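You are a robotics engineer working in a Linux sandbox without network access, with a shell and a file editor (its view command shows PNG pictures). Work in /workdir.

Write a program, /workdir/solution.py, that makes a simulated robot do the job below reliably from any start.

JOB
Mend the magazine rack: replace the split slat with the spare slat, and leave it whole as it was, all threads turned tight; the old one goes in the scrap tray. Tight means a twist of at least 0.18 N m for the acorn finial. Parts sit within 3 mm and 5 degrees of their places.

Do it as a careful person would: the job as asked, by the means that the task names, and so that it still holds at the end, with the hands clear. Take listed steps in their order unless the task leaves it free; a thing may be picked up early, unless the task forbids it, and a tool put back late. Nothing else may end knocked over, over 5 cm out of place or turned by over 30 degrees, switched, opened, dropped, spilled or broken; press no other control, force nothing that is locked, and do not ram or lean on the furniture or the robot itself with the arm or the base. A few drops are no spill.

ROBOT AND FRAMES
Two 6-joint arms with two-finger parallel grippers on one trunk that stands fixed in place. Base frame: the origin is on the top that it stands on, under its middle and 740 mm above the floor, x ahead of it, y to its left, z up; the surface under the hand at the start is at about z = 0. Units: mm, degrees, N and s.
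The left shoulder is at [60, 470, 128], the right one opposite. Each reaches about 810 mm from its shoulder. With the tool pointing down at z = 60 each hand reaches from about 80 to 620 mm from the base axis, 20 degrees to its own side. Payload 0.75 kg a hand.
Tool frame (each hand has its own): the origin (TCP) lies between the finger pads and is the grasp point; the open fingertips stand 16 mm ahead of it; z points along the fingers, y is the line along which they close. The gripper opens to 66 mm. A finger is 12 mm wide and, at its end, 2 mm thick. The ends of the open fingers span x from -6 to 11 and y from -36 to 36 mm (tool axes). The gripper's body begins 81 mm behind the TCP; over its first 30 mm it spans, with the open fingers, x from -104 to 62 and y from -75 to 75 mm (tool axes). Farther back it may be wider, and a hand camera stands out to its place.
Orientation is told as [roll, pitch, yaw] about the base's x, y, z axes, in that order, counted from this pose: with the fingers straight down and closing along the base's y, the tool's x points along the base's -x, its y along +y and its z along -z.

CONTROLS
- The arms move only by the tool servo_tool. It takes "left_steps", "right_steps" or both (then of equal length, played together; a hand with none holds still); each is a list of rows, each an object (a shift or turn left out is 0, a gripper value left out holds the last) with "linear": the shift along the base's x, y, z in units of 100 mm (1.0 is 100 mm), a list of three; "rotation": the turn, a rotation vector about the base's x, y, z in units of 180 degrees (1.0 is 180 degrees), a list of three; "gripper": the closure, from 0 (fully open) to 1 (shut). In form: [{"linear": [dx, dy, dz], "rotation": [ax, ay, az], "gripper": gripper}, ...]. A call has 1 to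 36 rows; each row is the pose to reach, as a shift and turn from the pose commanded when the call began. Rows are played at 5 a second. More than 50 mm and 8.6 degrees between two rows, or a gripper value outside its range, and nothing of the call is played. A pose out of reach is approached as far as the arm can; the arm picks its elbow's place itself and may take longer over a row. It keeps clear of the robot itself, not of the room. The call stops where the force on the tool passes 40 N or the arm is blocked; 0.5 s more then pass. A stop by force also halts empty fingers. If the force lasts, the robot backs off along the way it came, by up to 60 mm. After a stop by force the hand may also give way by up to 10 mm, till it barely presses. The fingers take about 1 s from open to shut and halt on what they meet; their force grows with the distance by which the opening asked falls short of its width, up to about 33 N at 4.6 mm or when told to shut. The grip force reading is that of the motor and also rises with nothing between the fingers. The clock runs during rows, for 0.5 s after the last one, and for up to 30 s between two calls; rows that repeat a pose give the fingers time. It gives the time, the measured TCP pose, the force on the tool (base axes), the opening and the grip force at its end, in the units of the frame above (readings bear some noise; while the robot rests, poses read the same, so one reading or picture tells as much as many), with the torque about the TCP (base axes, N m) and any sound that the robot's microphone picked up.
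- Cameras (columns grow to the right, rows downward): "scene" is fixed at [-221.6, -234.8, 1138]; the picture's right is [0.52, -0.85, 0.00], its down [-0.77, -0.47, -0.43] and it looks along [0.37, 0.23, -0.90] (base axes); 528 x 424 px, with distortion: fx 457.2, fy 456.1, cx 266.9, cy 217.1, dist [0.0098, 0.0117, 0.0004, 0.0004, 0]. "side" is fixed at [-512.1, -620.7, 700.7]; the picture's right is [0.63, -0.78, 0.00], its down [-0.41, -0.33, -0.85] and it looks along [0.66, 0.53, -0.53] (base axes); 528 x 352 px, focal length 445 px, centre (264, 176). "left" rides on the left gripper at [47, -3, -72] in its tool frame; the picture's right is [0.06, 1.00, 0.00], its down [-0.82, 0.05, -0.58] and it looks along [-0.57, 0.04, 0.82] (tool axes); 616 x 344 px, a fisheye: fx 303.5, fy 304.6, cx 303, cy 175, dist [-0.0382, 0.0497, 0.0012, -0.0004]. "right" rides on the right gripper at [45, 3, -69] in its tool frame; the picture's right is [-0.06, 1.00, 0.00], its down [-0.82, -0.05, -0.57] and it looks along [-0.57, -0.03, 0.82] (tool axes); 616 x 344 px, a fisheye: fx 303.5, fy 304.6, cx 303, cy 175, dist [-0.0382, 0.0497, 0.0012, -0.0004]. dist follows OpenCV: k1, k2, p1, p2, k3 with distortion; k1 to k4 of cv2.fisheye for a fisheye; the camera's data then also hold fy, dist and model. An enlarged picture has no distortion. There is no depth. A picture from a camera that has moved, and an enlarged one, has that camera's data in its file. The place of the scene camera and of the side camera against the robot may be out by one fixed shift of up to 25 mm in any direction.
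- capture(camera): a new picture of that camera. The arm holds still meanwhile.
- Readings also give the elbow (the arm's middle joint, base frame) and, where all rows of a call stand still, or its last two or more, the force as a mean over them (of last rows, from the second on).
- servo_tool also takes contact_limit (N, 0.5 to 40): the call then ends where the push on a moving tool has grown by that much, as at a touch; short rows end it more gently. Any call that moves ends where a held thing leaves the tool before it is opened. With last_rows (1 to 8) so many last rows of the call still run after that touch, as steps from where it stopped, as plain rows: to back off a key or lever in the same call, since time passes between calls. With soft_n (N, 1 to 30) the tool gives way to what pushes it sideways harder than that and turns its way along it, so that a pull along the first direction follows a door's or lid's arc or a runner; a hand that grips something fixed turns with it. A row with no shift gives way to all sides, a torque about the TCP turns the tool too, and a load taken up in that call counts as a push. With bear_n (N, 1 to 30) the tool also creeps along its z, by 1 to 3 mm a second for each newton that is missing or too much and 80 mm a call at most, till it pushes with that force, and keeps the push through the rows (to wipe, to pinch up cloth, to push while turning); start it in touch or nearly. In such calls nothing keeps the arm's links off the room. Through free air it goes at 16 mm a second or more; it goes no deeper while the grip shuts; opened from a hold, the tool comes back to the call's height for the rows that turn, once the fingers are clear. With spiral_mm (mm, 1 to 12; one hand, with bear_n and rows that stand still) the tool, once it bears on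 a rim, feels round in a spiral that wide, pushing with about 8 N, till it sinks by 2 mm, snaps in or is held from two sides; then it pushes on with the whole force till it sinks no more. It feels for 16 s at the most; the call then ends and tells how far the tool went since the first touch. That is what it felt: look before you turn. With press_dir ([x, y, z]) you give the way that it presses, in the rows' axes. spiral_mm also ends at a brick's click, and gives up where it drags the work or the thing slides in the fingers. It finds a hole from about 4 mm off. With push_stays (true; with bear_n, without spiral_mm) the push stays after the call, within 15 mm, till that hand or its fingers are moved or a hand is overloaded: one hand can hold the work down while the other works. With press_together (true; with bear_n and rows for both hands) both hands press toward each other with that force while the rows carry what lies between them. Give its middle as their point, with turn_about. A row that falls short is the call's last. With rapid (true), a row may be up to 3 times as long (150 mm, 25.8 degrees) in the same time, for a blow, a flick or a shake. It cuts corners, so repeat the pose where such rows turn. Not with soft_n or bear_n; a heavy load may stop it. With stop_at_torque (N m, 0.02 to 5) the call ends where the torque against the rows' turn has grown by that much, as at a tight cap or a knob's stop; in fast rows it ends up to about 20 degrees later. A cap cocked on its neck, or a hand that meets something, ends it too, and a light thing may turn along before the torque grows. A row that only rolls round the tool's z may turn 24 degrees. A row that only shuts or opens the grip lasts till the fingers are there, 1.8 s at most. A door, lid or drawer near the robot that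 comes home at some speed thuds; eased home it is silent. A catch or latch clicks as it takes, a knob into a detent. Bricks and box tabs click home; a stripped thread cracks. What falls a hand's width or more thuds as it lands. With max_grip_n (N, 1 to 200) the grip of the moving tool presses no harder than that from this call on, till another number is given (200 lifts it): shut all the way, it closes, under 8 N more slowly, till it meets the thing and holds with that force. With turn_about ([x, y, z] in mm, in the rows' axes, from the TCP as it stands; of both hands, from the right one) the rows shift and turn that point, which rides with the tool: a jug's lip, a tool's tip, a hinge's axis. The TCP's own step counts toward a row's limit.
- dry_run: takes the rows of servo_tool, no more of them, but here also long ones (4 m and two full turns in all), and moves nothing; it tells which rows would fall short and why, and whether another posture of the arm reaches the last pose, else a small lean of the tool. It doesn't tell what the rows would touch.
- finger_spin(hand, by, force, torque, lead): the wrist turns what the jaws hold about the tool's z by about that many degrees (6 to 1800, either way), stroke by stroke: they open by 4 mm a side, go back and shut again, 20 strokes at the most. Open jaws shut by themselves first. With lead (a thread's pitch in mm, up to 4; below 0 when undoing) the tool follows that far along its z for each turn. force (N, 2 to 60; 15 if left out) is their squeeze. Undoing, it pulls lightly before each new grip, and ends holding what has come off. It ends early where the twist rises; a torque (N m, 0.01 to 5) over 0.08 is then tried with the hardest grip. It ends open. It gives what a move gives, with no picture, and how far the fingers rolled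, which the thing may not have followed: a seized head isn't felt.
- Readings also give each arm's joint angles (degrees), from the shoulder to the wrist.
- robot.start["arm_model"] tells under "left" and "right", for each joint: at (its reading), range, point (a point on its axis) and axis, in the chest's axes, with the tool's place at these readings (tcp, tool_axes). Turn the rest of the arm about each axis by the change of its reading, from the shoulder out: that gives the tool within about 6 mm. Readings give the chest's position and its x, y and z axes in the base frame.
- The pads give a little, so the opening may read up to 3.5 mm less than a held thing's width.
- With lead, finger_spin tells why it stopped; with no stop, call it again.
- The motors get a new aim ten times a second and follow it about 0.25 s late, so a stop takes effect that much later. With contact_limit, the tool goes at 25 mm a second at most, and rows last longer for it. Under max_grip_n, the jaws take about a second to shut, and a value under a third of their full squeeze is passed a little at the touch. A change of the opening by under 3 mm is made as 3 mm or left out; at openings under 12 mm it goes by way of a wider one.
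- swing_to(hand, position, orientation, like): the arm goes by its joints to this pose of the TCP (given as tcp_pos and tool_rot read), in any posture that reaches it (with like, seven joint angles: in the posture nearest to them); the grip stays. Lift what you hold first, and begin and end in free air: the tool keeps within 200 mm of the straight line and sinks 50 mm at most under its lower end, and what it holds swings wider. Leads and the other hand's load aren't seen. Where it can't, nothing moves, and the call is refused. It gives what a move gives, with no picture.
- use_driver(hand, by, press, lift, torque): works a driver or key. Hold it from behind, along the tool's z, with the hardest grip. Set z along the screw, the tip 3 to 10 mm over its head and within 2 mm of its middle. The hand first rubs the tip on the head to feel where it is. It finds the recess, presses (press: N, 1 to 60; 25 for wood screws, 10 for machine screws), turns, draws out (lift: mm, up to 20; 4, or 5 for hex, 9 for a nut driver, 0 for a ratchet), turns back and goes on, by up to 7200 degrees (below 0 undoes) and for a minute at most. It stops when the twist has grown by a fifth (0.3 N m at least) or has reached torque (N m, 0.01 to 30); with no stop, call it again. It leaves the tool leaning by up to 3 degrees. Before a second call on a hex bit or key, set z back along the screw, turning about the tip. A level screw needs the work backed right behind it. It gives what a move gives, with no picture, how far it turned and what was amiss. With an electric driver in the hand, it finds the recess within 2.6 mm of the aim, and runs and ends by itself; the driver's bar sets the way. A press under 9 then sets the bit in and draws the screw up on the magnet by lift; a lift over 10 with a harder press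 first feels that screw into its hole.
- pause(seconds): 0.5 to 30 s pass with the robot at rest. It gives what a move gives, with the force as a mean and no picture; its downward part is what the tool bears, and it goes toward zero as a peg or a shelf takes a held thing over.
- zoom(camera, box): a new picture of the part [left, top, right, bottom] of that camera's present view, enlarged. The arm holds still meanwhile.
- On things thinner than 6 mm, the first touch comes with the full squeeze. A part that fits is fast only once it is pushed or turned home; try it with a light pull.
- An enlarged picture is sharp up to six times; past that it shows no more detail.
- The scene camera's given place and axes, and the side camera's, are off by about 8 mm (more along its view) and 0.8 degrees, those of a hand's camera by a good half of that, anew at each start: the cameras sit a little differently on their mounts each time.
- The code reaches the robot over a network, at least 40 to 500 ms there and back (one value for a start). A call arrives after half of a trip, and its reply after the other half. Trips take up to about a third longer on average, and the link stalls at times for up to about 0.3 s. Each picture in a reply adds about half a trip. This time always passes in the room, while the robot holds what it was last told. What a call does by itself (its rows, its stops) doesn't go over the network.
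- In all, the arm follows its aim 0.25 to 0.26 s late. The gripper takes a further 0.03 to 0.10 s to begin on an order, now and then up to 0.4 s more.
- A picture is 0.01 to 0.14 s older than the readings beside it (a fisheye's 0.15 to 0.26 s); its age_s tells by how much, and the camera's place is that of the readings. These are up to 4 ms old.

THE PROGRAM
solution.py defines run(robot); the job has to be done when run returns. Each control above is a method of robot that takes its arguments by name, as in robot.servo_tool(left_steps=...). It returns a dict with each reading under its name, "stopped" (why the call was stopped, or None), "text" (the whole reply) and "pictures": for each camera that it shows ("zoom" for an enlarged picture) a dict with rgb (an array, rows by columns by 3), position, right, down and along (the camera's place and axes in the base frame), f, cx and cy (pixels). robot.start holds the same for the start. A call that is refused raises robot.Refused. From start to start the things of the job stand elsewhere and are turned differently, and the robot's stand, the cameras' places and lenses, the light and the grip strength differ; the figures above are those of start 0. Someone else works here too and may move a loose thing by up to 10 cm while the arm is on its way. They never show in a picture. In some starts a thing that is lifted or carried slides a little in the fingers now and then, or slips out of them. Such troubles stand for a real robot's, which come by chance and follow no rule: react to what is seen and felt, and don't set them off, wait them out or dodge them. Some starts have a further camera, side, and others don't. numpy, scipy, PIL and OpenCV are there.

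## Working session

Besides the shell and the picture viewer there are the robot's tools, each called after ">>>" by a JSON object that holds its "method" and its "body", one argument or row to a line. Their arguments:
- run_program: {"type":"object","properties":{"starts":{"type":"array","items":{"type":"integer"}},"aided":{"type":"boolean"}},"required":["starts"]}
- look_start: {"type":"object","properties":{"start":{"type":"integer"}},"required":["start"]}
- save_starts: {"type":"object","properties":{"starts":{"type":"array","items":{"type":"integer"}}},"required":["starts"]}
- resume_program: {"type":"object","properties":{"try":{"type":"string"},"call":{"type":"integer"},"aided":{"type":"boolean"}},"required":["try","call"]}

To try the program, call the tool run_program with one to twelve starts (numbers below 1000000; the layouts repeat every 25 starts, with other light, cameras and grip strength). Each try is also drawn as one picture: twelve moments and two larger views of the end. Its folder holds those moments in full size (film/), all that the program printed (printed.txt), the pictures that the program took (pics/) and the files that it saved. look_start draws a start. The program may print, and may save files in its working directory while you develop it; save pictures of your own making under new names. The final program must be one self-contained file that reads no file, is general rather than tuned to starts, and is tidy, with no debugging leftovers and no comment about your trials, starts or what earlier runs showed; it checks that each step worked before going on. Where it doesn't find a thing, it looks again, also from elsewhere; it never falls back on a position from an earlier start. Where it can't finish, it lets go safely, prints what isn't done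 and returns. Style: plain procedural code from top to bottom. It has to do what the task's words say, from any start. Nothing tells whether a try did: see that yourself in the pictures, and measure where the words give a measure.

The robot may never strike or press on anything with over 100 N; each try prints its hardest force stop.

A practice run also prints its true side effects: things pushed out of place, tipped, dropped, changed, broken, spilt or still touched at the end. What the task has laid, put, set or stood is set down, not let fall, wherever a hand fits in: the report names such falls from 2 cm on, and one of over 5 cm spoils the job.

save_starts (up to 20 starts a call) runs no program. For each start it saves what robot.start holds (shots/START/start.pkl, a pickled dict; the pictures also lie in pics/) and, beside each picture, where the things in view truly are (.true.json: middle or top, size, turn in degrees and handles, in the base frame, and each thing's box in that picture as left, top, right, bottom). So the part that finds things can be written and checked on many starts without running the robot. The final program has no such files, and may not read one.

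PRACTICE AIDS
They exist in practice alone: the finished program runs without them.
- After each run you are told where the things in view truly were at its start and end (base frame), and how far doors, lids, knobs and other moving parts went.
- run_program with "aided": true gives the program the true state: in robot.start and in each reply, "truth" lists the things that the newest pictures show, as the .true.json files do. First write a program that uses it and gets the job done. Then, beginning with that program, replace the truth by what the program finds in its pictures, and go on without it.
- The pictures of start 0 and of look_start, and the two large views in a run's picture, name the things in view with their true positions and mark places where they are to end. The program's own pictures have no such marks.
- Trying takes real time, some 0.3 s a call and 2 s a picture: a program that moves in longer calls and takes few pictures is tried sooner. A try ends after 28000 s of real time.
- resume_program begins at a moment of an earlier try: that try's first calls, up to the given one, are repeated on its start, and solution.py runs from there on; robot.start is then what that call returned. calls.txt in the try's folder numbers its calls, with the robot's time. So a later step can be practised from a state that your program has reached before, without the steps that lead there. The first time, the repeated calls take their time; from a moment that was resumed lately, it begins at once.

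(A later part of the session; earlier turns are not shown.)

```bash
cd /workdir && cat src/h_skills.py
```

```text
# ---------------------------------------------------------------- looking with the hands

# Places (as for the left hand), yaws and leans from which a hand's camera overlooks the bench.
LOOKOUTS = [((330, 330, 320), -150, 0), ((360, 170, 330), -195, 0), ((190, 400, 320), -20, 15), ((230, 190, 330), 50, 10),
            ((330, 200, 330), -45, 10)]


def other_hand(hand):
    return HANDS[hand == "left"]


def look(world, camera, *names, points=None):
    """Takes a picture and fits the named things to it. Tells for each of them whether it is there."""
    picture = snap(world, camera, points)
    return [sight(world, picture, name, least=LEAST_SHARE[kind(name)]) > 0 for name in names]


def rest(world, hand):
    tool = tool_pose((250, SIDE[hand] * 400, 340), -40 * SIDE[hand])
    if np.linalg.norm(located(world, hand)[:3, 3] - tool[:3, 3]) > 30:
        travel(world, hand, tool, within=15)


def lookouts(world, name):
    """The cameras to search with, and the hands' poses for it; first those near the last place of name."""
    fixed = [(camera, None) for camera in world["lens"] if camera not in HANDS]
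    views = [(hand, tool_pose((x, SIDE[hand] * y, z), SIDE[hand] * yaw, lean))
             for (x, y, z), yaw, lean in LOOKOUTS for hand in HANDS]
    if name in world["frames"]:
        last = at_height(located(world, name), 340)[:3, 3]
        near = [(hand, tool_pose(last - 70 * turn(Z * yaw) @ X, yaw)) for hand in HANDS for yaw in range(0, 360, 90)]
        near = sorted((view for view in near if leeway(world, *view) > 5), key=lambda view: -leeway(world, *view))
        views = near[:3] + sorted(views, key=lambda view: -SIDE[view[0]] * last[1])
    return fixed + views if name in ("rack", "leaflet") else views + fixed


def search(world, name):
    """Searches the bench for name, from one place after another. Tells whether it was found."""
    for camera, tool in lookouts(world, name):
        if tool is not None:
            rest(world, other_hand(camera))
            if not held_by(world, camera):
                set_grip(world, camera, FULL_OPENING)
            travel(world, camera, tool, within=15)
        picture = snap(world, camera)
        for landmark in ("rack", "leaflet"):
            if landmark != name and landmark in world["shapes"]:
                sight(world, picture, landmark, least=0.45)
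        if spot(world, picture, name):
            return True
    return False


def find(world, name):
    if not search(world, name):
        raise RuntimeError(f"the {name} was not found")


def see_loose(world, hand, name):
    """Looks at a thing on the bench, which someone may have moved. Tells whether it is in the picture."""
    picture = snap(world, hand)
    return still_there(world, picture, name) or spot(world, picture, name)


def jostled(world, amount=1.0):
    loosen(world, "rack", ON_BENCH * amount * (1.5, 1.5, 0, 0, 0, 0.5))


def note_fitted(world, name, fitted):
    """A fitted part counts as a piece of the rack."""
    if fitted:
        lose_track(world, name)
    world["fitted"] = world["fitted"] | {name} if fitted else world["fitted"] - {name}
    world["shapes"]["rack"] = rack_solids(world["fitted"])


def rack_seen(world, hand):
    """Looks at the rack, which may have been nudged. Tells whether it is there."""
    for amount in (0, 4, 12):
        jostled(world, amount)
        if all(look(world, hand, "rack")):
            return True
    return False


def see_rack(world, hand):
    if not rack_seen(world, hand):
        raise RuntimeError("the rack is not where it was")


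def see_held(world, hand, name):
    """Looks how the part lies in the fingers now."""
    for amount in (1, 4):
        loosen(world, name, amount * np.array([0, 1.5, 1.5, 2, 0, 0]))
        if all(look(world, hand, name)):
            return


def calibrate(world, hand):
    """Learns the errors of an arm and its camera from views of its own fingers, against the pale bench, and of the rack."""
    side, seen = SIDE[hand], 0
    regain_command(world, hand)
    for x, y, yaw in ((300, 340, -10), (300, 340, -35), (340, 230, 0), (280, 400, -20)):
        travel(world, hand, tool_pose((x, side * y, 330), side * yaw), within=15)
        seen += sight_fingers(world, snap(world, hand), hand) > 0
        if seen == 2:
            break
    if not seen:
        raise RuntimeError(f"the {hand} camera does not make out the fingers")
    seen = 0
    for (x, y, z), yaw, lean in (((170, 300, 340), 110, 15), ((210, 200, 330), 130, 5), ((110, 170, 320), 90, 15),
                                 ((130, 260, 330), 80, 0)):
        view = located(world, "rack") @ tool_pose((x, side * y, z), -side * yaw, lean)
        travel(world, hand, within_reach(world, hand, view), within=10)
        seen += sight(world, snap(world, hand), "rack") > 0
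    if seen < 2:
        raise RuntimeError(f"the {hand} camera does not make out the rack")


def blemishes(world, picture):
    """For each slat, how red the reddest spot on its inner face is and how dark its darkest streak."""
    ys, zs = np.arange(-100, 101, 1.5), np.arange(-6, 6.1, 1.0)
    rack = relation(world, "picture", "rack")[0]
    smooth = cv2.GaussianBlur(shades(picture), (0, 0), 1.5)
    covers = placed(world["shapes"]["rack"], rack) + [
        part for hand in HANDS for part in placed(shape_of(world, hand)[:6], relation(world, "picture", hand)[0])]
    result = np.zeros((6, 2))
    for level in range(6):
        points = carry(rack @ slat_seat(level), [(6, y, z) for y in ys for z in zs])
        pixels = project(picture, points)
        shown = inside(picture, pixels) & (cast(covers, unit(points))[0] > np.linalg.norm(points, axis=1) - 1)
        if shown.sum() > 200:
            values = sample(smooth, pixels[shown])
            values -= np.median(values, 0)
            result[level] = np.sort(values[:, 1])[-12], -np.sort(values[:, 0])[40]
    return result


def split_level(world):
    """Which slat is the split one, counted from the lowest."""
    face = [(6, y, z) for y in (-110, 110) for z in (SLAT_FLOOR, POST_TOP)]
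    for hand, y, yaw in (("right", -80, 160), ("left", 80, -160), ("right", -20, 175)):
        rest(world, other_hand(hand))
        travel(world, hand, within_reach(world, hand, located(world, "rack") @ tool_pose((140, y, 300), yaw)), within=8)
        see_rack(world, hand)
        marks = blemishes(world, snap(world, hand, carry(located(world, "rack"), face)))
        log('MARKS', marks.T)
        scores = marks @ (1, 0.2)
        if np.diff(np.sort(scores))[-1] > 0.15:
            return int(scores.argmax())
    raise RuntimeError("no slat looks split")


# ---------------------------------------------------------------- taking and letting go

def close_on(world, hand, name):
    """Shuts the fingers. If they hold the part, it lies squarely between them and moves with them."""
    set_grip(world, hand, 0)
    if not holds(world, hand, name):
        return False
    if kind(name) == "finial":
        yaw = heading(inverse(located(world, name)) @ located(world, hand) @ inverse(grip_on(name, hand)))
        world["frames"][name] = world["frames"][name] @ spin(Z * yaw)
    hang(world, name, hand)
    frame = world["frames"][name]
    frame = spin(np.degrees(np.cross(frame[:3, 0], Y * np.sign(frame[1, 0])))) @ frame
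    frame[1, 3] = 0
    force_onto(world, name, frame, np.array([0, 1, 1, 1, 0, 0]), (0.2, 0.5, 0.5, 0.3, 0.4, 0.2))
    return True


def open_for(world, hand, name):
    set_grip(world, hand, WIDTH[kind(name)] + GRIP_SPARE)


def relax(world, hand):
    """Takes the strain out of the arm, so that it does not spring when the fingers open."""
    move(world, hand, located(world, hand), free=False)


def let_go(world, hand, name):
    """Opens the fingers and draws them up, clear of the part."""
    open_for(world, hand, name)
    reach(world, hand, raised(located(world, hand), 55), step=15, within=6)


def tool_for(world, name, frame):
    """The pose of the holding hand that brings its part to frame."""
    return frame @ inverse(world["frames"][name])


def come_down_on(world, hand, name, grip):
    """Lowers the open fingers around a part on the bench, as long as it stays where it was."""
    planned = located(world, name)
    travel(world, hand, raised(planned @ grip, 90), within=5)
    for height in (35, 0, None):
        if not see_loose(world, hand, name):
            return False
        if kind(name) == "finial":
            world["frames"][name][:3, :3] = planned[:3, :3]
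        moved = offset(planned, located(world, name))
        if np.linalg.norm(moved[:3]) > (4 if height is None else 15) or abs(moved[5]) > 8:
            return False
        planned = located(world, name)
        if height is not None:
            reach(world, hand, raised(planned @ grip, height), step=12, within=2)
        loosen(world, name, ON_BENCH * (1, 2, 0, 0, 0, 0.5 * (kind(name) in BARS)))
    return True


def take_from_bench(world, name, hands):
    """Grips a part that stands on the bench and lifts it. Gives the one of the hands that holds it."""
    for _ in range(5):
        if name not in world["shapes"]:
            find(world, name)
        hand, frame, along = choose_grip(world, name, hands)
        if np.linalg.norm((located(world, other_hand(hand)) - located(world, name))[:2, 3]) < 330:
            rest(world, other_hand(hand))
        stand(world, name, frame, 6, 3)
        open_for(world, hand, name)
        if come_down_on(world, hand, name, grip_on(name, hand, along)) and close_on(world, hand, name):
            reach(world, hand, raised(located(world, hand), 40), step=8, within=6)
            see_held(world, hand, name)
            return hand
        let_go(world, hand, name)
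    raise RuntimeError(f"the {name} could not be picked up")


def set_down(world, hand, name, frame):
    """Carries the part to frame, lowers it until it rests, and lets go."""
    travel(world, hand, tool_for(world, name, raised(frame, 70)), within=5)
    see_held(world, hand, name)
    reach(world, hand, tool_for(world, name, raised(frame, 14)), step=12, within=3)
    move(world, hand, tool_for(world, name, raised(frame, -3.5)), step=3, free=False)
    relax(world, hand)
    place = located(world, name)
    define(world, name, upright(*place[:2, 3], frame[2, 3], heading(place)), (2, 3, 0.3, 0.1, 0.1, kind(name) in BARS))
    let_go(world, hand, name)


def park(world, hand, name, keep_free=()):
    set_down(world, hand, name, parking_place(world, hand, name, keep_free))
    if not see_loose(world, hand, name):
        find(world, name)


# ---------------------------------------------------------------- sliding the rack

MOST_LEAD = np.array([26, 26, 0, 0, 0, 6])


def drag(world, hand, goal, within):
    """Draws the held rack to the goal in short steps. The arm gives, so its aim is led by what it trails."""
    first, grip = located(world, "rack"), relation(world, "rack", hand)[0]
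    count, lead, held = strides(first, goal, 20, 3), np.zeros(6), grip
    for k in range(1, count + 12):
        aim = between(first, goal, min(k / count, 1)) @ shift(DEPTH)
        if move(world, hand, nudged(aim, lead) @ shift(-DEPTH) @ grip, step=8, swing=2, free=False):
            raise RuntimeError("the rack does not slide")
        rail = located(world, hand) @ inverse(held) @ shift(DEPTH, 0, RAIL_TOP)
        stand(world, "rack", upright(*rail[:3, 3], heading(rail)) @ shift(-DEPTH), 3, 1.5)
        if k >= count:
            see_rack(world, hand)
            held = relation(world, "rack", hand)[0]
        miss = offset(located(world, "rack") @ shift(DEPTH), aim) * ON_BENCH
        log('drag', k, count, 'miss', miss[[0, 1, 5]], 'lead', lead[[0, 1, 5]])
        size = np.linalg.norm(miss * (1, 1, 0, 0, 0, 3))
        if k >= count and size < within:
            return
        lead = np.clip(lead + miss * (0.6 + 1.5 / max(size, 1.5)), -MOST_LEAD, MOST_LEAD)


def slide_rack(world, hand, stops, within):
    """Holds the rack by its fixed rail and slides it over the bench through the stops."""
    grip = rack_grip(hand)
    rest(world, other_hand(hand))
    set_grip(world, hand, FULL_OPENING)
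    travel(world, hand, raised(located(world, "rack") @ grip, 45), within=3)
    see_rack(world, hand)
    reach(world, hand, located(world, "rack") @ grip, step=12, within=2)
    see_rack(world, hand)
    set_grip(world, hand, 0)
    if not holds(world, hand, "rail"):
        raise RuntimeError("the rack could not be gripped")
    jostled(world)
    see_rack(world, hand)
    drag(world, hand, stops[0], 12)
    drag(world, hand, stops[1], within)
    relax(world, hand)
    let_go(world, hand, "rail")
    jostled(world)
    see_rack(world, hand)
    log('SLID', offset(stops[1], located(world, "rack")))


# ---------------------------------------------------------------- the rail and the slats

def mounted(world, name, seat, doubts):
    define(world, name, seat, doubts, "rack")
    world["shapes"][name] = SHAPES[kind(name)]
    note_fitted(world, name, False)


def take_bar(world, hand, name):
    """Draws the rail or the uppermost slat straight up and out of the rack. Tells whether it was there."""
    grip = raised(world["frames"][name], 2.5) @ grip_on(name, hand)
    rest(world, other_hand(hand))
    open_for(world, hand, name)
    travel(world, hand, located(world, "rack") @ raised(grip, 40), within=3)
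    see_rack(world, hand)
    reach(world, hand, located(world, "rack") @ grip, step=12, within=1.5)
    see_rack(world, hand)
    if not close_on(world, hand, name):
        return False
    stopped = move(world, hand, raised(located(world, hand), STUD_TOP + 35 - grip[2, 3]), step=6, free=False)
    if stopped:
        raise RuntimeError(f"the {name} does not come out: {stopped}")
    jostled(world)
    see_rack(world, hand)
    return True


def stand_by(world, hand):
    """Brings this hand to where it watches the other one's work on the rack."""
    set_grip(world, hand, FULL_OPENING)
    travel(world, hand, located(world, "rack") @ viewpoint(hand), within=8)


def watch(world, hand, name, rim, doubts):
    """Sees, from the other hand and then from the holding one, how the part stands to the rack."""
    viewer, bar = other_hand(hand), kind(name) in BARS
    y = SIDE[viewer] * 120 if bar else world["seats"][name][1, 3]
    heights = (rim - 20, relation(world, "rack", name)[0][2, 3] + (25 if bar else 45))
    near = carry(located(world, "rack"), [(x, y + dy, z) for x in (-20, 20) for dy in (-30, 30) for z in heights])
    jostled(world, 0.7)
    for amount in (1, 4, 10):
        loosen(world, name, np.minimum(amount * np.array(doubts), (2, 25, 12, 10, 3, 2)))
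        look(world, viewer, "rack", name)
        if look(world, viewer, "rack", name, points=near)[1]:
            break
    look(world, hand, "rack", name)
    if bar:
        look(world, hand, "rack", name, points=near)


def misfit(world, name, seat):
    """How far the ends of the held part lie from where they are in its seat, in the rack's axes."""
    ends = np.array([-Y, Y]) * SLAT_END * (kind(name) in BARS)
    return carry(relation(world, "rack", name)[0], ends) - carry(seat, ends)


def rock_down(world, hand, name, drop):
    """Lowers the part while the wrist sways a little, so that it slips in wherever it meets a rim."""
    tool, rack = located(world, hand), located(world, "rack")
    wrist = carry(tool, -Z * HAND_LENGTH)
    count = 6 * int(np.ceil(drop / 4.2))
    stops = []
    for k in range(1, count + 1):
        sway = 0.6 * np.sin(k * np.pi / 3) * rack[:3, 0]
        if kind(name) == "finial":
            sway = 0.6 * sway + 0.35 * np.sin(k * np.pi / 6) * rack[:3, 1]
        stops.append(raised(spin(sway, wrist) @ tool, -drop * k / count))
    move(world, hand, *stops, free=False)


def enter(world, hand, name, seat, rim, depth):
    """Brings the part over its seat and feeds it in, past the height rim where it would catch."""
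    rise = rim + STANDS_AT[kind(name)] - seat[2, 3]

    def aim(height):
        return tool_for(world, name, located(world, "rack") @ raised(seat, rise + height))

    stand_by(world, other_hand(hand))
    travel(world, hand, aim(STUD_TOP + 18 - rim), within=3)
    watch(world, hand, name, rim, (0.1, 5, 2.5, 3, 0.5, 0.2))
    for _ in range(6):
        for _ in range(4):
            height = relation(world, "rack", name)[0][2, 3] - seat[2, 3] - rise
            reach(world, hand, aim(max(height, 6)), aim(6), step=8, within=0.7, tries=4)
            watch(world, hand, name, rim, (0.05, 0.7, 0.7, 0.7, 0.2, 0.1))
            miss = misfit(world, name, seat)
            log('HOVER', miss.ravel() - [0, 0, rise] * 2)
            if np.abs(miss[:, :2]).max() < 1.1 and np.ptp(miss[:, 2]) < 3:
                break
        rock_down(world, hand, name, miss[:, 2].mean() - rise + depth)
        watch(world, hand, name, rim, (0.2, 1, 3, 2.5, 0.5, 0.3))
        miss = misfit(world, name, seat)
        log('DOWN', miss.ravel() - [0, 0, rise] * 2)
        if miss[:, 2].max() < rise - 2.8:
            return
        reach(world, hand, raised(located(world, hand), 20), step=5, within=4)
        watch(world, hand, name, rim, (0.2, 1.5, 2.5, 2.5, 0.5, 0.3))
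    raise RuntimeError(f"the {name} does not go into its place")


def fit_bar(world, hand, name):
    """Feeds a slat into its grooves, or the rail onto its studs, and lowers it home."""
    seat = world["seats"][name]
    enter(world, hand, name, seat, POST_TOP if kind(name) == "slat" else STUD_TOP, 12)
    for _ in range(3):
        move(world, hand, tool_for(world, name, located(world, "rack") @ raised(seat, -2.5)), step=4, free=False)
        loosen(world, name, (0.2, 1, 2, 1.5, 0.5, 0.3))
        jostled(world)
        for camera in (other_hand(hand), hand):
            look(world, camera, "rack", name)
        miss = misfit(world, name, seat)
        log('HOME', miss.ravel())
        if miss[:, 2].mean() < 2:
            break
    else:
        raise RuntimeError(f"the {name} does not go home")
    relax(world, hand)
    note_fitted(world, name, True)
    let_go(world, hand, name)
    jostled(world)
    see_rack(world, hand)


# ---------------------------------------------------------------- the finials

STROKE, TIGHT_TWIST = 150.0, 0.35
STROKE_RISE = PITCH * STROKE / 180


def finial_gap(world, hand, name, expected):
    """Centres the open fingers on the finial that stands on its stud. Gives how high it stands over the rail."""
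    roll(world, hand, -wrist_angle(world, hand))
    mounted(world, name, raised(world["seats"][name], np.clip(expected, 0, LOOSE_GAP)), (0.3, 0.3, 1.6, 1, 1, 0))
    jostled(world)
    see_rack(world, hand)
    for points in (None, carry(located(world, name), [(-35, 0, -25), (35, 0, 55)])):
        look(world, other_hand(hand), "rack", name, points=points)
    gap = world["frames"][name][2, 3] - RAIL_TOP
    place = carry(located(world, "rack") @ world["seats"][name], Z * (gap + GRIP_HEIGHT["finial"]))
    reach(world, hand, tool_pose(place, heading(located(world, hand) @ FINGERS_DOWN_4)), step=10, within=1.5)
    log('GAP', expected, gap)
    return gap


def regrip(world, hand, name, angle):
    roll(world, hand, angle - wrist_angle(world, hand))
    set_grip(world, hand, 0)
    return holds(world, hand, name)


def unscrew(world, hand, name):
    """Turns the finial off its stud, stroke by stroke, and lifts it. Tells whether it was there."""
    stand_by(world, other_hand(hand))
    open_for(world, hand, name)
    travel(world, hand, located(world, name) @ tool_pose(Z * 70, -90 * SIDE[hand]), within=3)
    see_rack(world, hand)
    reach(world, hand, located(world, name) @ tool_pose(Z * GRIP_HEIGHT["finial"], -90 * SIDE[hand]), step=10, within=1.5)
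    gap = world["frames"][name][2, 3] - RAIL_TOP
    for _ in range(7):
        for _ in range(3):
            if not regrip(world, hand, name, -STROKE):
                return False
            roll(world, hand, 2 * STROKE)
            open_for(world, hand, name)
        before, gap = gap, finial_gap(world, hand, name, gap + 3 * STROKE_RISE)
        if before > LOOSE_GAP - 2 and gap < before + 2 * STROKE_RISE and close_on(world, hand, name):
            reach(world, hand, raised(located(world, hand), 30), step=4, within=5)
            jostled(world)
            see_rack(world, hand)
            see_held(world, hand, name)
            return True
    raise RuntimeError(f"the {name} does not come undone")


def tighten(world, hand):
    """Turns on in small steps while the twist grows. Tells whether the finial has come tight."""
    twists = []
    while len(twists) < 14 and max(twists, default=0) < TIGHT_TWIST:
        roll(world, hand, -3, step=1)
        twists.append(-np.dot(world["reading"][hand + "_wrist_torque"], located(world, hand)[:3, 2]))
    log('TWISTS', np.array(twists))
    return twists[-1] >= TIGHT_TWIST or np.median(twists[-7:]) > 0.25


def screw_on(world, hand, name):
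    """Sets the finial on its stud and turns it down, stroke by stroke, until it is tight."""
    enter(world, hand, name, world["seats"][name] @ spin(-Z * 90), STUD_TOP, 7)
    relax(world, hand)
    gap = LOOSE_GAP
    mounted(world, name, raised(world["seats"][name], gap), np.ones(6))
    for stroke in range(16):
        begun = wrist_angle(world, hand)
        stopped = roll(world, hand, -STROKE - begun, step=12, stop_at_torque=0.12)
        gap -= PITCH * (begun - wrist_angle(world, hand)) / 360
        log('STROKE', stroke, wrist_angle(world, hand), world["reading"][hand + "_wrist_torque"], stopped)
        open_for(world, hand, name)
        if stopped or stroke % 3 == 0:
            gap = finial_gap(world, hand, name, gap)
        if stopped and gap < 1.5:
            tight = regrip(world, hand, name, 30) and tighten(world, hand)
            open_for(world, hand, name)
            if tight:
                note_fitted(world, name, True)
                let_go(world, hand, name)
                return
        if not regrip(world, hand, name, STROKE):
            lose_track(world, name)
            raise RuntimeError(f"the {name} is not on its stud")
    raise RuntimeError(f"the {name} does not come tight")
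```

```bash
cd /workdir && cat src/i_job.py src/d_world.py
```

```text
# ---------------------------------------------------------------- the steps of the job

def take(world, name):
    """Takes a part from the rack or from the bench. Gives the hand that holds it."""
    hand = "right" if name == "right finial" else "left"
    if name in world["fitted"]:
        mounted(world, name, world["seats"][name], (0.3, 0.6, 0.3, 0.1, 0.3, 0.2))
    if world["parent"][name] == "rack":
        if (unscrew if kind(name) == "finial" else take_bar)(world, hand, name):
            return hand
        let_go(world, hand, name)
        lose_track(world, name)
    return take_from_bench(world, name, [hand] if kind(name) == "finial" else HANDS)


def survey(world):
    find(world, "rack")
    search(world, "leaflet")
    for hand in HANDS:
        calibrate(world, hand)
        rest(world, hand)
    find(world, "tray")
    find(world, "spare slat")
    split = list(SEATS)[-1 - split_level(world)]
    world["seats"].update({"split slat": SEATS[split], "spare slat": SEATS[split]})
    world["fitted"] = world["fitted"] - {split} | {"split slat"}
    world["above"] = list(SEATS)[:list(SEATS).index(split)]
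    define(world, "home", np.eye(4), np.zeros(6), "rack")
    hang(world, "home", None)


def bring_rack_into_reach(world):
    if working_leeway(world, located(world, "rack")) > -3:
        return
    gap, hand, stops = plan_slide(world, working_places(world))
    if gap < 15 and "spare slat" in world["shapes"] and world["parent"]["spare slat"] is None:
        wider, _, way = plan_slide(world, working_places(world, "spare slat"), "spare slat")
        if wider > gap + 6:
            park(world, take(world, "spare slat"), "spare slat", [placed([BULK["rack"]], stop)[0] for stop in way])
            gap, hand, stops = plan_slide(world, working_places(world))
    log('PLAN', gap, hand, [(stop[:2, 3], heading(stop)) for stop in stops])
    slide_rack(world, hand, stops, 4)


def take_off(world, name):
    bring_rack_into_reach(world)
    park(world, take(world, name), name)


def scrap(world, name):
    bring_rack_into_reach(world)
    hand = take(world, name)
    travel(world, hand, tool_for(world, name, raised(tray_place(world, hand, name), 200)), within=8)
    loosen(world, "tray", ON_BENCH * (3, 3, 0, 0, 0, 1))
    if not see_loose(world, hand, "tray"):
        find(world, "tray")
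    set_down(world, hand, name, tray_place(world, hand, name))


def refit(world, name):
    bring_rack_into_reach(world)
    hand = take(world, name)
    if kind(name) == "finial":
        return screw_on(world, hand, name)
    if abs(inverse(world["frames"][name])[1, 3]) > 35:
        park(world, hand, name)
        hand = take(world, name)
    return fit_bar(world, hand, name)


def put_rack_back(world):
    for _ in range(3):
        gap, hand, stops = plan_slide(world, home_places(world))
        log('PLAN', gap, hand, [(stop[:2, 3], heading(stop)) for stop in stops])
        if np.linalg.norm(offset(stops[1], located(world, "rack")) * (1, 1, 0, 0, 0, 2)) < 2.5:
            break
        slide_rack(world, hand, stops, 2)


def steps_of(world):
    """What is to be done, in order: the words for it, the function that does it, and the part."""
    return [("slide the rack into reach", bring_rack_into_reach),
            *[(f"take off the {name}", take_off, name) for name in world["above"]],
            ("lay the split slat in the scrap tray", scrap, "split slat"),
            *[(f"fit the {name}", refit, name) for name in ["spare slat"] + world["above"][::-1]],
            ("slide the rack back", put_rack_back)]


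# ---------------------------------------------------------------- mishaps

def clear_hands(world):
    """Opens the fingers that carry nothing, and draws both hands back."""
    for hand in HANDS:
        if not held_by(world, hand):
            set_grip(world, hand, world["reading"][hand + "_opening"] + GRIP_SPARE)
        rest(world, hand)


def empty_hands(world):
    for hand in HANDS:
        if held_by(world, hand):
            park(world, hand, held_by(world, hand))


def look_in_seat(world, name):
    """Sees whether a part that was lost over its place in the rack has come to rest there."""
    seat = world["seats"][name]
    if np.linalg.norm((located(world, "rack") @ seat - located(world, name))[:2, 3]) > 25:
        return
    for hand in HANDS:
        stand_by(world, hand)
        see_rack(world, hand)
    mounted(world, name, raised(seat, 3), (2, 2, 6, 2, 2, 1))
    points = carry(located(world, name), edge_points([BULK[kind(name)]]))
    seen = [look(world, hand, name, points=points)[0] for hand in HANDS]
    if not any(seen) or world["frames"][name][2, 3] < seat[2, 3] - 4:
        lose_track(world, name)


def recover(world):
    """Frees the hands and finds out how things stand."""
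    clear_hands(world)
    if "home" not in world["frames"]:
        return empty_hands(world)
    viewer = min(HANDS, key=lambda hand: held_by(world, hand) is not None)
    travel(world, viewer, within_reach(world, viewer, raised(located(world, "rack") @ viewpoint(viewer), 60)), within=15)
    if not rack_seen(world, viewer):
        find(world, "rack")
    empty_hands(world)
    for name in set(world["seats"]) & set(world["frames"]) - set(world["shapes"]) - world["fitted"]:
        look_in_seat(world, name)


def persist(world, words, step, *details):
    """Does a step; after a mishap it starts the step afresh. Tells whether it was done."""
    for attempt in range(6):
        try:
            if attempt:
                recover(world)
            step(world, *details)
            return True
        except (RuntimeError, world["robot"].Refused) as trouble:
            log(traceback.format_exc())
            print(f"Trying to {words}: {trouble}")
    return False


def run(robot):
    world = new_world(robot)
    steps = [("mend the rack",)]
    if persist(world, "look the job over", survey):
        steps = steps_of(world)
        while steps and persist(world, *steps[0]):
            steps.pop(0)
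    for last_step in (empty_hands, clear_hands):
        persist(world, "leave the hands clear", last_step)
    print("Not done: " + "; ".join(step[0] for step in steps) if steps else "The rack is mended.")


# ---------------------------------------------------------------- what is known, and how well
# Every uncertain quantity (an arm's errors, a camera's mount, a thing's pose) is a frame of six numbers
# that hangs on a parent. One Kalman filter holds them all, so each picture improves all that it bears on.

HANDS = ("left", "right")
SIDE = {"left": 1, "right": -1}
JOINTS = [0, 1, 3, 4, 5, 6]
PLAY = np.array([0.45, 0.45, 0.45, 0.1, 0.1, 0.1])
ON_BENCH = np.array([1, 1, 0, 0, 0, 1])


def arm_chain(world, hand, angles):
    """The tool's pose at these joint angles, and its change per degree of each joint."""
    model = world["models"][hand]
    frame = shift(*world["chest"])
    axes, points = [], []
    for joint, angle in zip(JOINTS, angles):
        axis, point = unit(np.array(model["axis"][joint])), np.array(model["point"][joint])
        axes.append(frame[:3, :3] @ axis)
        points.append(carry(frame, point))
        frame = frame @ spin(axis * (angle - model["at"][joint]), point)
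    tool = frame @ pose(model["tcp"], Rotation.from_matrix(np.transpose(model["tool_axes"])).as_matrix())
    return tool, np.vstack([np.radians(np.cross(axes, tool[:3, 3] - points)).T, np.transpose(axes)])


def angles_for(world, hand, tool, start):
    """The joint angles near start that bring the ideal arm to the pose tool, or None."""
    angles = np.array(start, float)
    for _ in range(40):
        frame, rates = arm_chain(world, hand, angles)
        miss = np.r_[tool[:3, 3] - frame[:3, 3], turn_of(tool[:3, :3] @ frame[:3, :3].T)]
        if np.abs(miss).max() < 0.01:
            return angles
        step = np.linalg.lstsq(rates, miss, rcond=1e-4)[0]
        angles += step * min(1, 25 / np.abs(step).max())
    return None


def located(world, name, frames=None):
    frames = frames or world["frames"]
    if name is None:
        return np.eye(4)
    if name in HANDS:
        return tool_at(world, name, world["angles"][name], frames)
    return located(world, world["parent"][name], frames) @ frames[name]


def tool_at(world, hand, angles, frames=None):
    """Where the tool truly is when the joints read these angles."""
    frames = frames or world["frames"]
    ideal = arm_chain(world, hand, angles + frames[hand + " joints"])[0]
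    return base_error(world, hand, frames) @ ideal @ frames[hand + " tool"] @ frames[hand + " play"]


def base_error(world, hand, frames):
    foot = shift(*world["models"][hand]["point"][1])
    return foot @ frames[hand + " base"] @ inverse(foot)


def held_by(world, hand):
    return next((name for name in world["shapes"] if world["parent"][name] == hand), None)


def ancestry(world, name):
    if name in HANDS:
        return {name + part for part in (" joints", " base", " tool", " play")}
    return set() if name is None else {name} | ancestry(world, world["parent"][name])


def stepped(value, step):
    return value + step if value.ndim == 1 else nudged(value, step)


def slot(world, name):
    start = 6 * list(world["frames"]).index(name)
    return slice(start, start + 6)


def define(world, name, value, doubts, parent=None):
    if name not in world["frames"]:
        world["cover"] = np.pad(world["cover"], (0, 6))
    world["frames"][name], world["parent"][name] = value, parent
    rows = slot(world, name)
    world["cover"][rows] = world["cover"][:, rows] = 0
    loosen(world, name, doubts)


def loosen(world, name, doubts):
    rows = slot(world, name)
    world["cover"][rows, rows] += np.diag(np.square(doubts) + 1e-6)


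def relation(world, origin, name):
    """The pose of name in the axes of origin, and its change with everything that is uncertain."""
    def between(frames):
        return inverse(located(world, origin, frames)) @ located(world, name, frames)

    frames = world["frames"]
    now = between(frames)
    slopes = np.zeros((6, len(world["cover"])))
    for key in ancestry(world, origin) ^ ancestry(world, name):
        changes = [offset(now, between({**frames, key: stepped(frames[key], step)})) for step in 0.01 * np.eye(6)]
        slopes[:, slot(world, key)] = np.transpose(changes) / 0.01
    return now, slopes


def hang(world, name, parent):
    """From now on name moves with parent."""
    value, slopes = relation(world, parent, name)
    change = np.eye(len(world["cover"]))
    change[slot(world, name)] = slopes
    world["cover"] = change @ world["cover"] @ change.T
    world["frames"][name], world["parent"][name] = value, parent


def lose_track(world, name):
    """Only the last place of name is known from now on."""
    hang(world, name, None)
    world["shapes"].pop(name, None)


def force_onto(world, name, value, keep, doubts):
    """Gives name a new value; only the steps marked in keep are still in doubt as they were."""
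    rows = slot(world, name)
    world["frames"][name] = value
    world["cover"][rows] *= np.reshape(keep, (6, 1))
    world["cover"][:, rows] *= keep
    loosen(world, name, doubts)


def learn(world, slopes, expected, step, left_over):
    gain = world["cover"] @ slopes.T @ np.linalg.inv(expected)
    change = gain @ step
    world["cover"] = world["cover"] - gain @ (expected - left_over) @ gain.T
    world["cover"] = (world["cover"] + world["cover"].T) / 2
    for name, value in world["frames"].items():
        world["frames"][name] = stepped(value, change[slot(world, name)])


def read_pose(reading, hand):
    axes = Rotation.from_euler("xyz", reading[hand + "_tool_rot"], degrees=True).as_matrix()
    return pose(reading[hand + "_tcp_pos"], axes @ FINGERS_DOWN)


def take_reading(world, reading):
    """Takes in a reply. The play of an arm that has moved is no longer what it was."""
    world["reading"] = reading
    for hand in HANDS:
        told = np.array(reading[hand + "_joint angles"])[JOINTS]
        angles = angles_for(world, hand, read_pose(reading, hand), told)
        angles = told if angles is None else angles
        travel = np.abs(angles - world["angles"].get(hand, angles)).max()
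        world["angles"][hand] = angles
        if travel > 0.01:
            kept = 0.93 * np.exp(-travel / 25)
            play = nudged(np.eye(4), kept * offset(np.eye(4), world["frames"][hand + " play"]))
            force_onto(world, hand + " play", play, np.full(6, kept), PLAY * np.sqrt(1 - kept ** 2))
    return reading


def new_world(robot):
    start = robot.start
    world = {"robot": robot, "models": start["arm_model"], "chest": (0, 0, round(start["chest position"][2])),
             "frames": {}, "parent": {}, "cover": np.zeros((0, 0)), "angles": {}, "shapes": {}, "stated": {},
             "seats": dict(SEATS), "fitted": set(SEATS), "lens": {}, "command": {}, "lag": {}, "sure": {}}
    take_reading(world, start)
    for hand in HANDS:
        define(world, hand + " joints", np.zeros(6), (0.8, 0.6, 0.6, 2.5, 1.8, 3.0))
        define(world, hand + " base", np.eye(4), (6, 6, 3, 0.4, 0.4, 0.1))
        define(world, hand + " tool", np.eye(4), (1.2, 1.0, 1.2, 0.3, 0.3, 0.3))
        define(world, hand + " play", np.eye(4), PLAY)
        world["command"][hand] = read_pose(start, hand)
        world["lag"][hand] = USUAL_LAG.copy()
        world["sure"][hand] = False
    for camera, picture in start["pictures"].items():
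        world["lens"][camera] = picture
        if camera in HANDS:
            world["stated"][camera] = inverse(read_pose(start, camera)) @ stated_pose(picture)
            define(world, camera + " camera", world["stated"][camera], (5, 4, 6, 0.5, 0.5, 0.5), camera)
        else:
            world["stated"][camera] = stated_pose(picture)
            define(world, camera + " camera", stated_pose(picture), (12, 12, 18, 0.8, 0.8, 0.8))
    return world


# ---------------------------------------------------------------- looking

# What one picture cannot tell: at best, and of a bar that is seen end on from the hand that holds it.
BLUR, END_ON_BLUR = (0.15, 0.15, 0.15, 0.05, 0.05, 0.05), (0.15, 1.0, 1.0, 1.0, 1.0, 0.08)


def viewed(world, camera, picture):
    """Hangs the picture's own frame (an enlarged one is turned) on its camera."""
    stated = world["stated"][camera]
    if camera in HANDS:
        stated = read_pose(world["reading"], camera) @ stated
    turned = (inverse(stated) @ stated_pose(picture))[:3, :3]
    enlarged = "model" not in picture and picture["f"] > 1.05 * world["lens"][camera]["f"]
    define(world, "picture", pose(axes=turned if enlarged else None), (0.1, 0.1, 0.2, 0.05, 0.05, 0.05), camera + " camera")
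    return picture


def snap(world, camera, points=None, margin=15):
    """A new picture; enlarged to the given points (base frame) where that gains detail."""
    lens = world["lens"][camera]
    rows, columns = lens["rgb"].shape[:2]
    if points is not None:
        pixels = project(lens, carry(inverse(located(world, camera + " camera")), points))
        low = np.clip(pixels.min(0) - margin, 0, [columns - 60, rows - 60])
        high = np.clip(pixels.max(0) + margin, low + 60, [columns, rows])
        if np.max(high - low) < 0.6 * columns:
            box = [int(value) for value in (*low, *high)]
            return viewed(world, camera, world["robot"].zoom(camera=camera, box=box)["pictures"]["zoom"])
    return viewed(world, camera, world["robot"].capture(camera=camera)["pictures"][camera])


def shape_of(world, name):
    if name in HANDS:
        return finger_solids(world["reading"][name + "_opening"])
    return world["shapes"][name]


def in_the_way(world, name):
    """The solids of all but name, in the axes of the newest picture."""
    back = inverse(located(world, "picture"))
    return [part for other in (*HANDS, *world["shapes"]) if other != name
            for part in placed(shape_of(world, other), back @ located(world, other))]


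def sight(world, picture, name, solids=None, hidden_by=(), least=0.35, spacing=6.0):
    """Finds name in the newest picture and learns from it. Gives the share of its outline that was found."""
    solids = solids or shape_of(world, name)
    guess, slopes = relation(world, "picture", name)
    end_on = kind(name) in BARS and world["parent"]["picture"] == f"{world['parent'][name]} camera"
    expected = slopes @ world["cover"] @ slopes.T + np.diag(np.square(END_ON_BLUR if end_on else BLUR))
    found = fit(picture, solids, guess, np.linalg.cholesky(expected), placed(hidden_by, guess) + in_the_way(world, name), spacing)
    step = offset(guess, found["pose"])
    surprise = np.sqrt(step @ np.linalg.solve(expected, step))
    good = found["share"] >= least and found["count"] >= 8 and surprise < 6
    TRACE(world, picture, name, found, step, surprise, good)
    if good:
        learn(world, slopes, expected, step, found["cover"])
    return found["share"] if good else 0.0


def sight_fingers(world, picture, hand):
    fingers = shape_of(world, hand)
    return sight(world, picture, hand, fingers[:2], fingers[2:], least=0.74, spacing=3.0)
```

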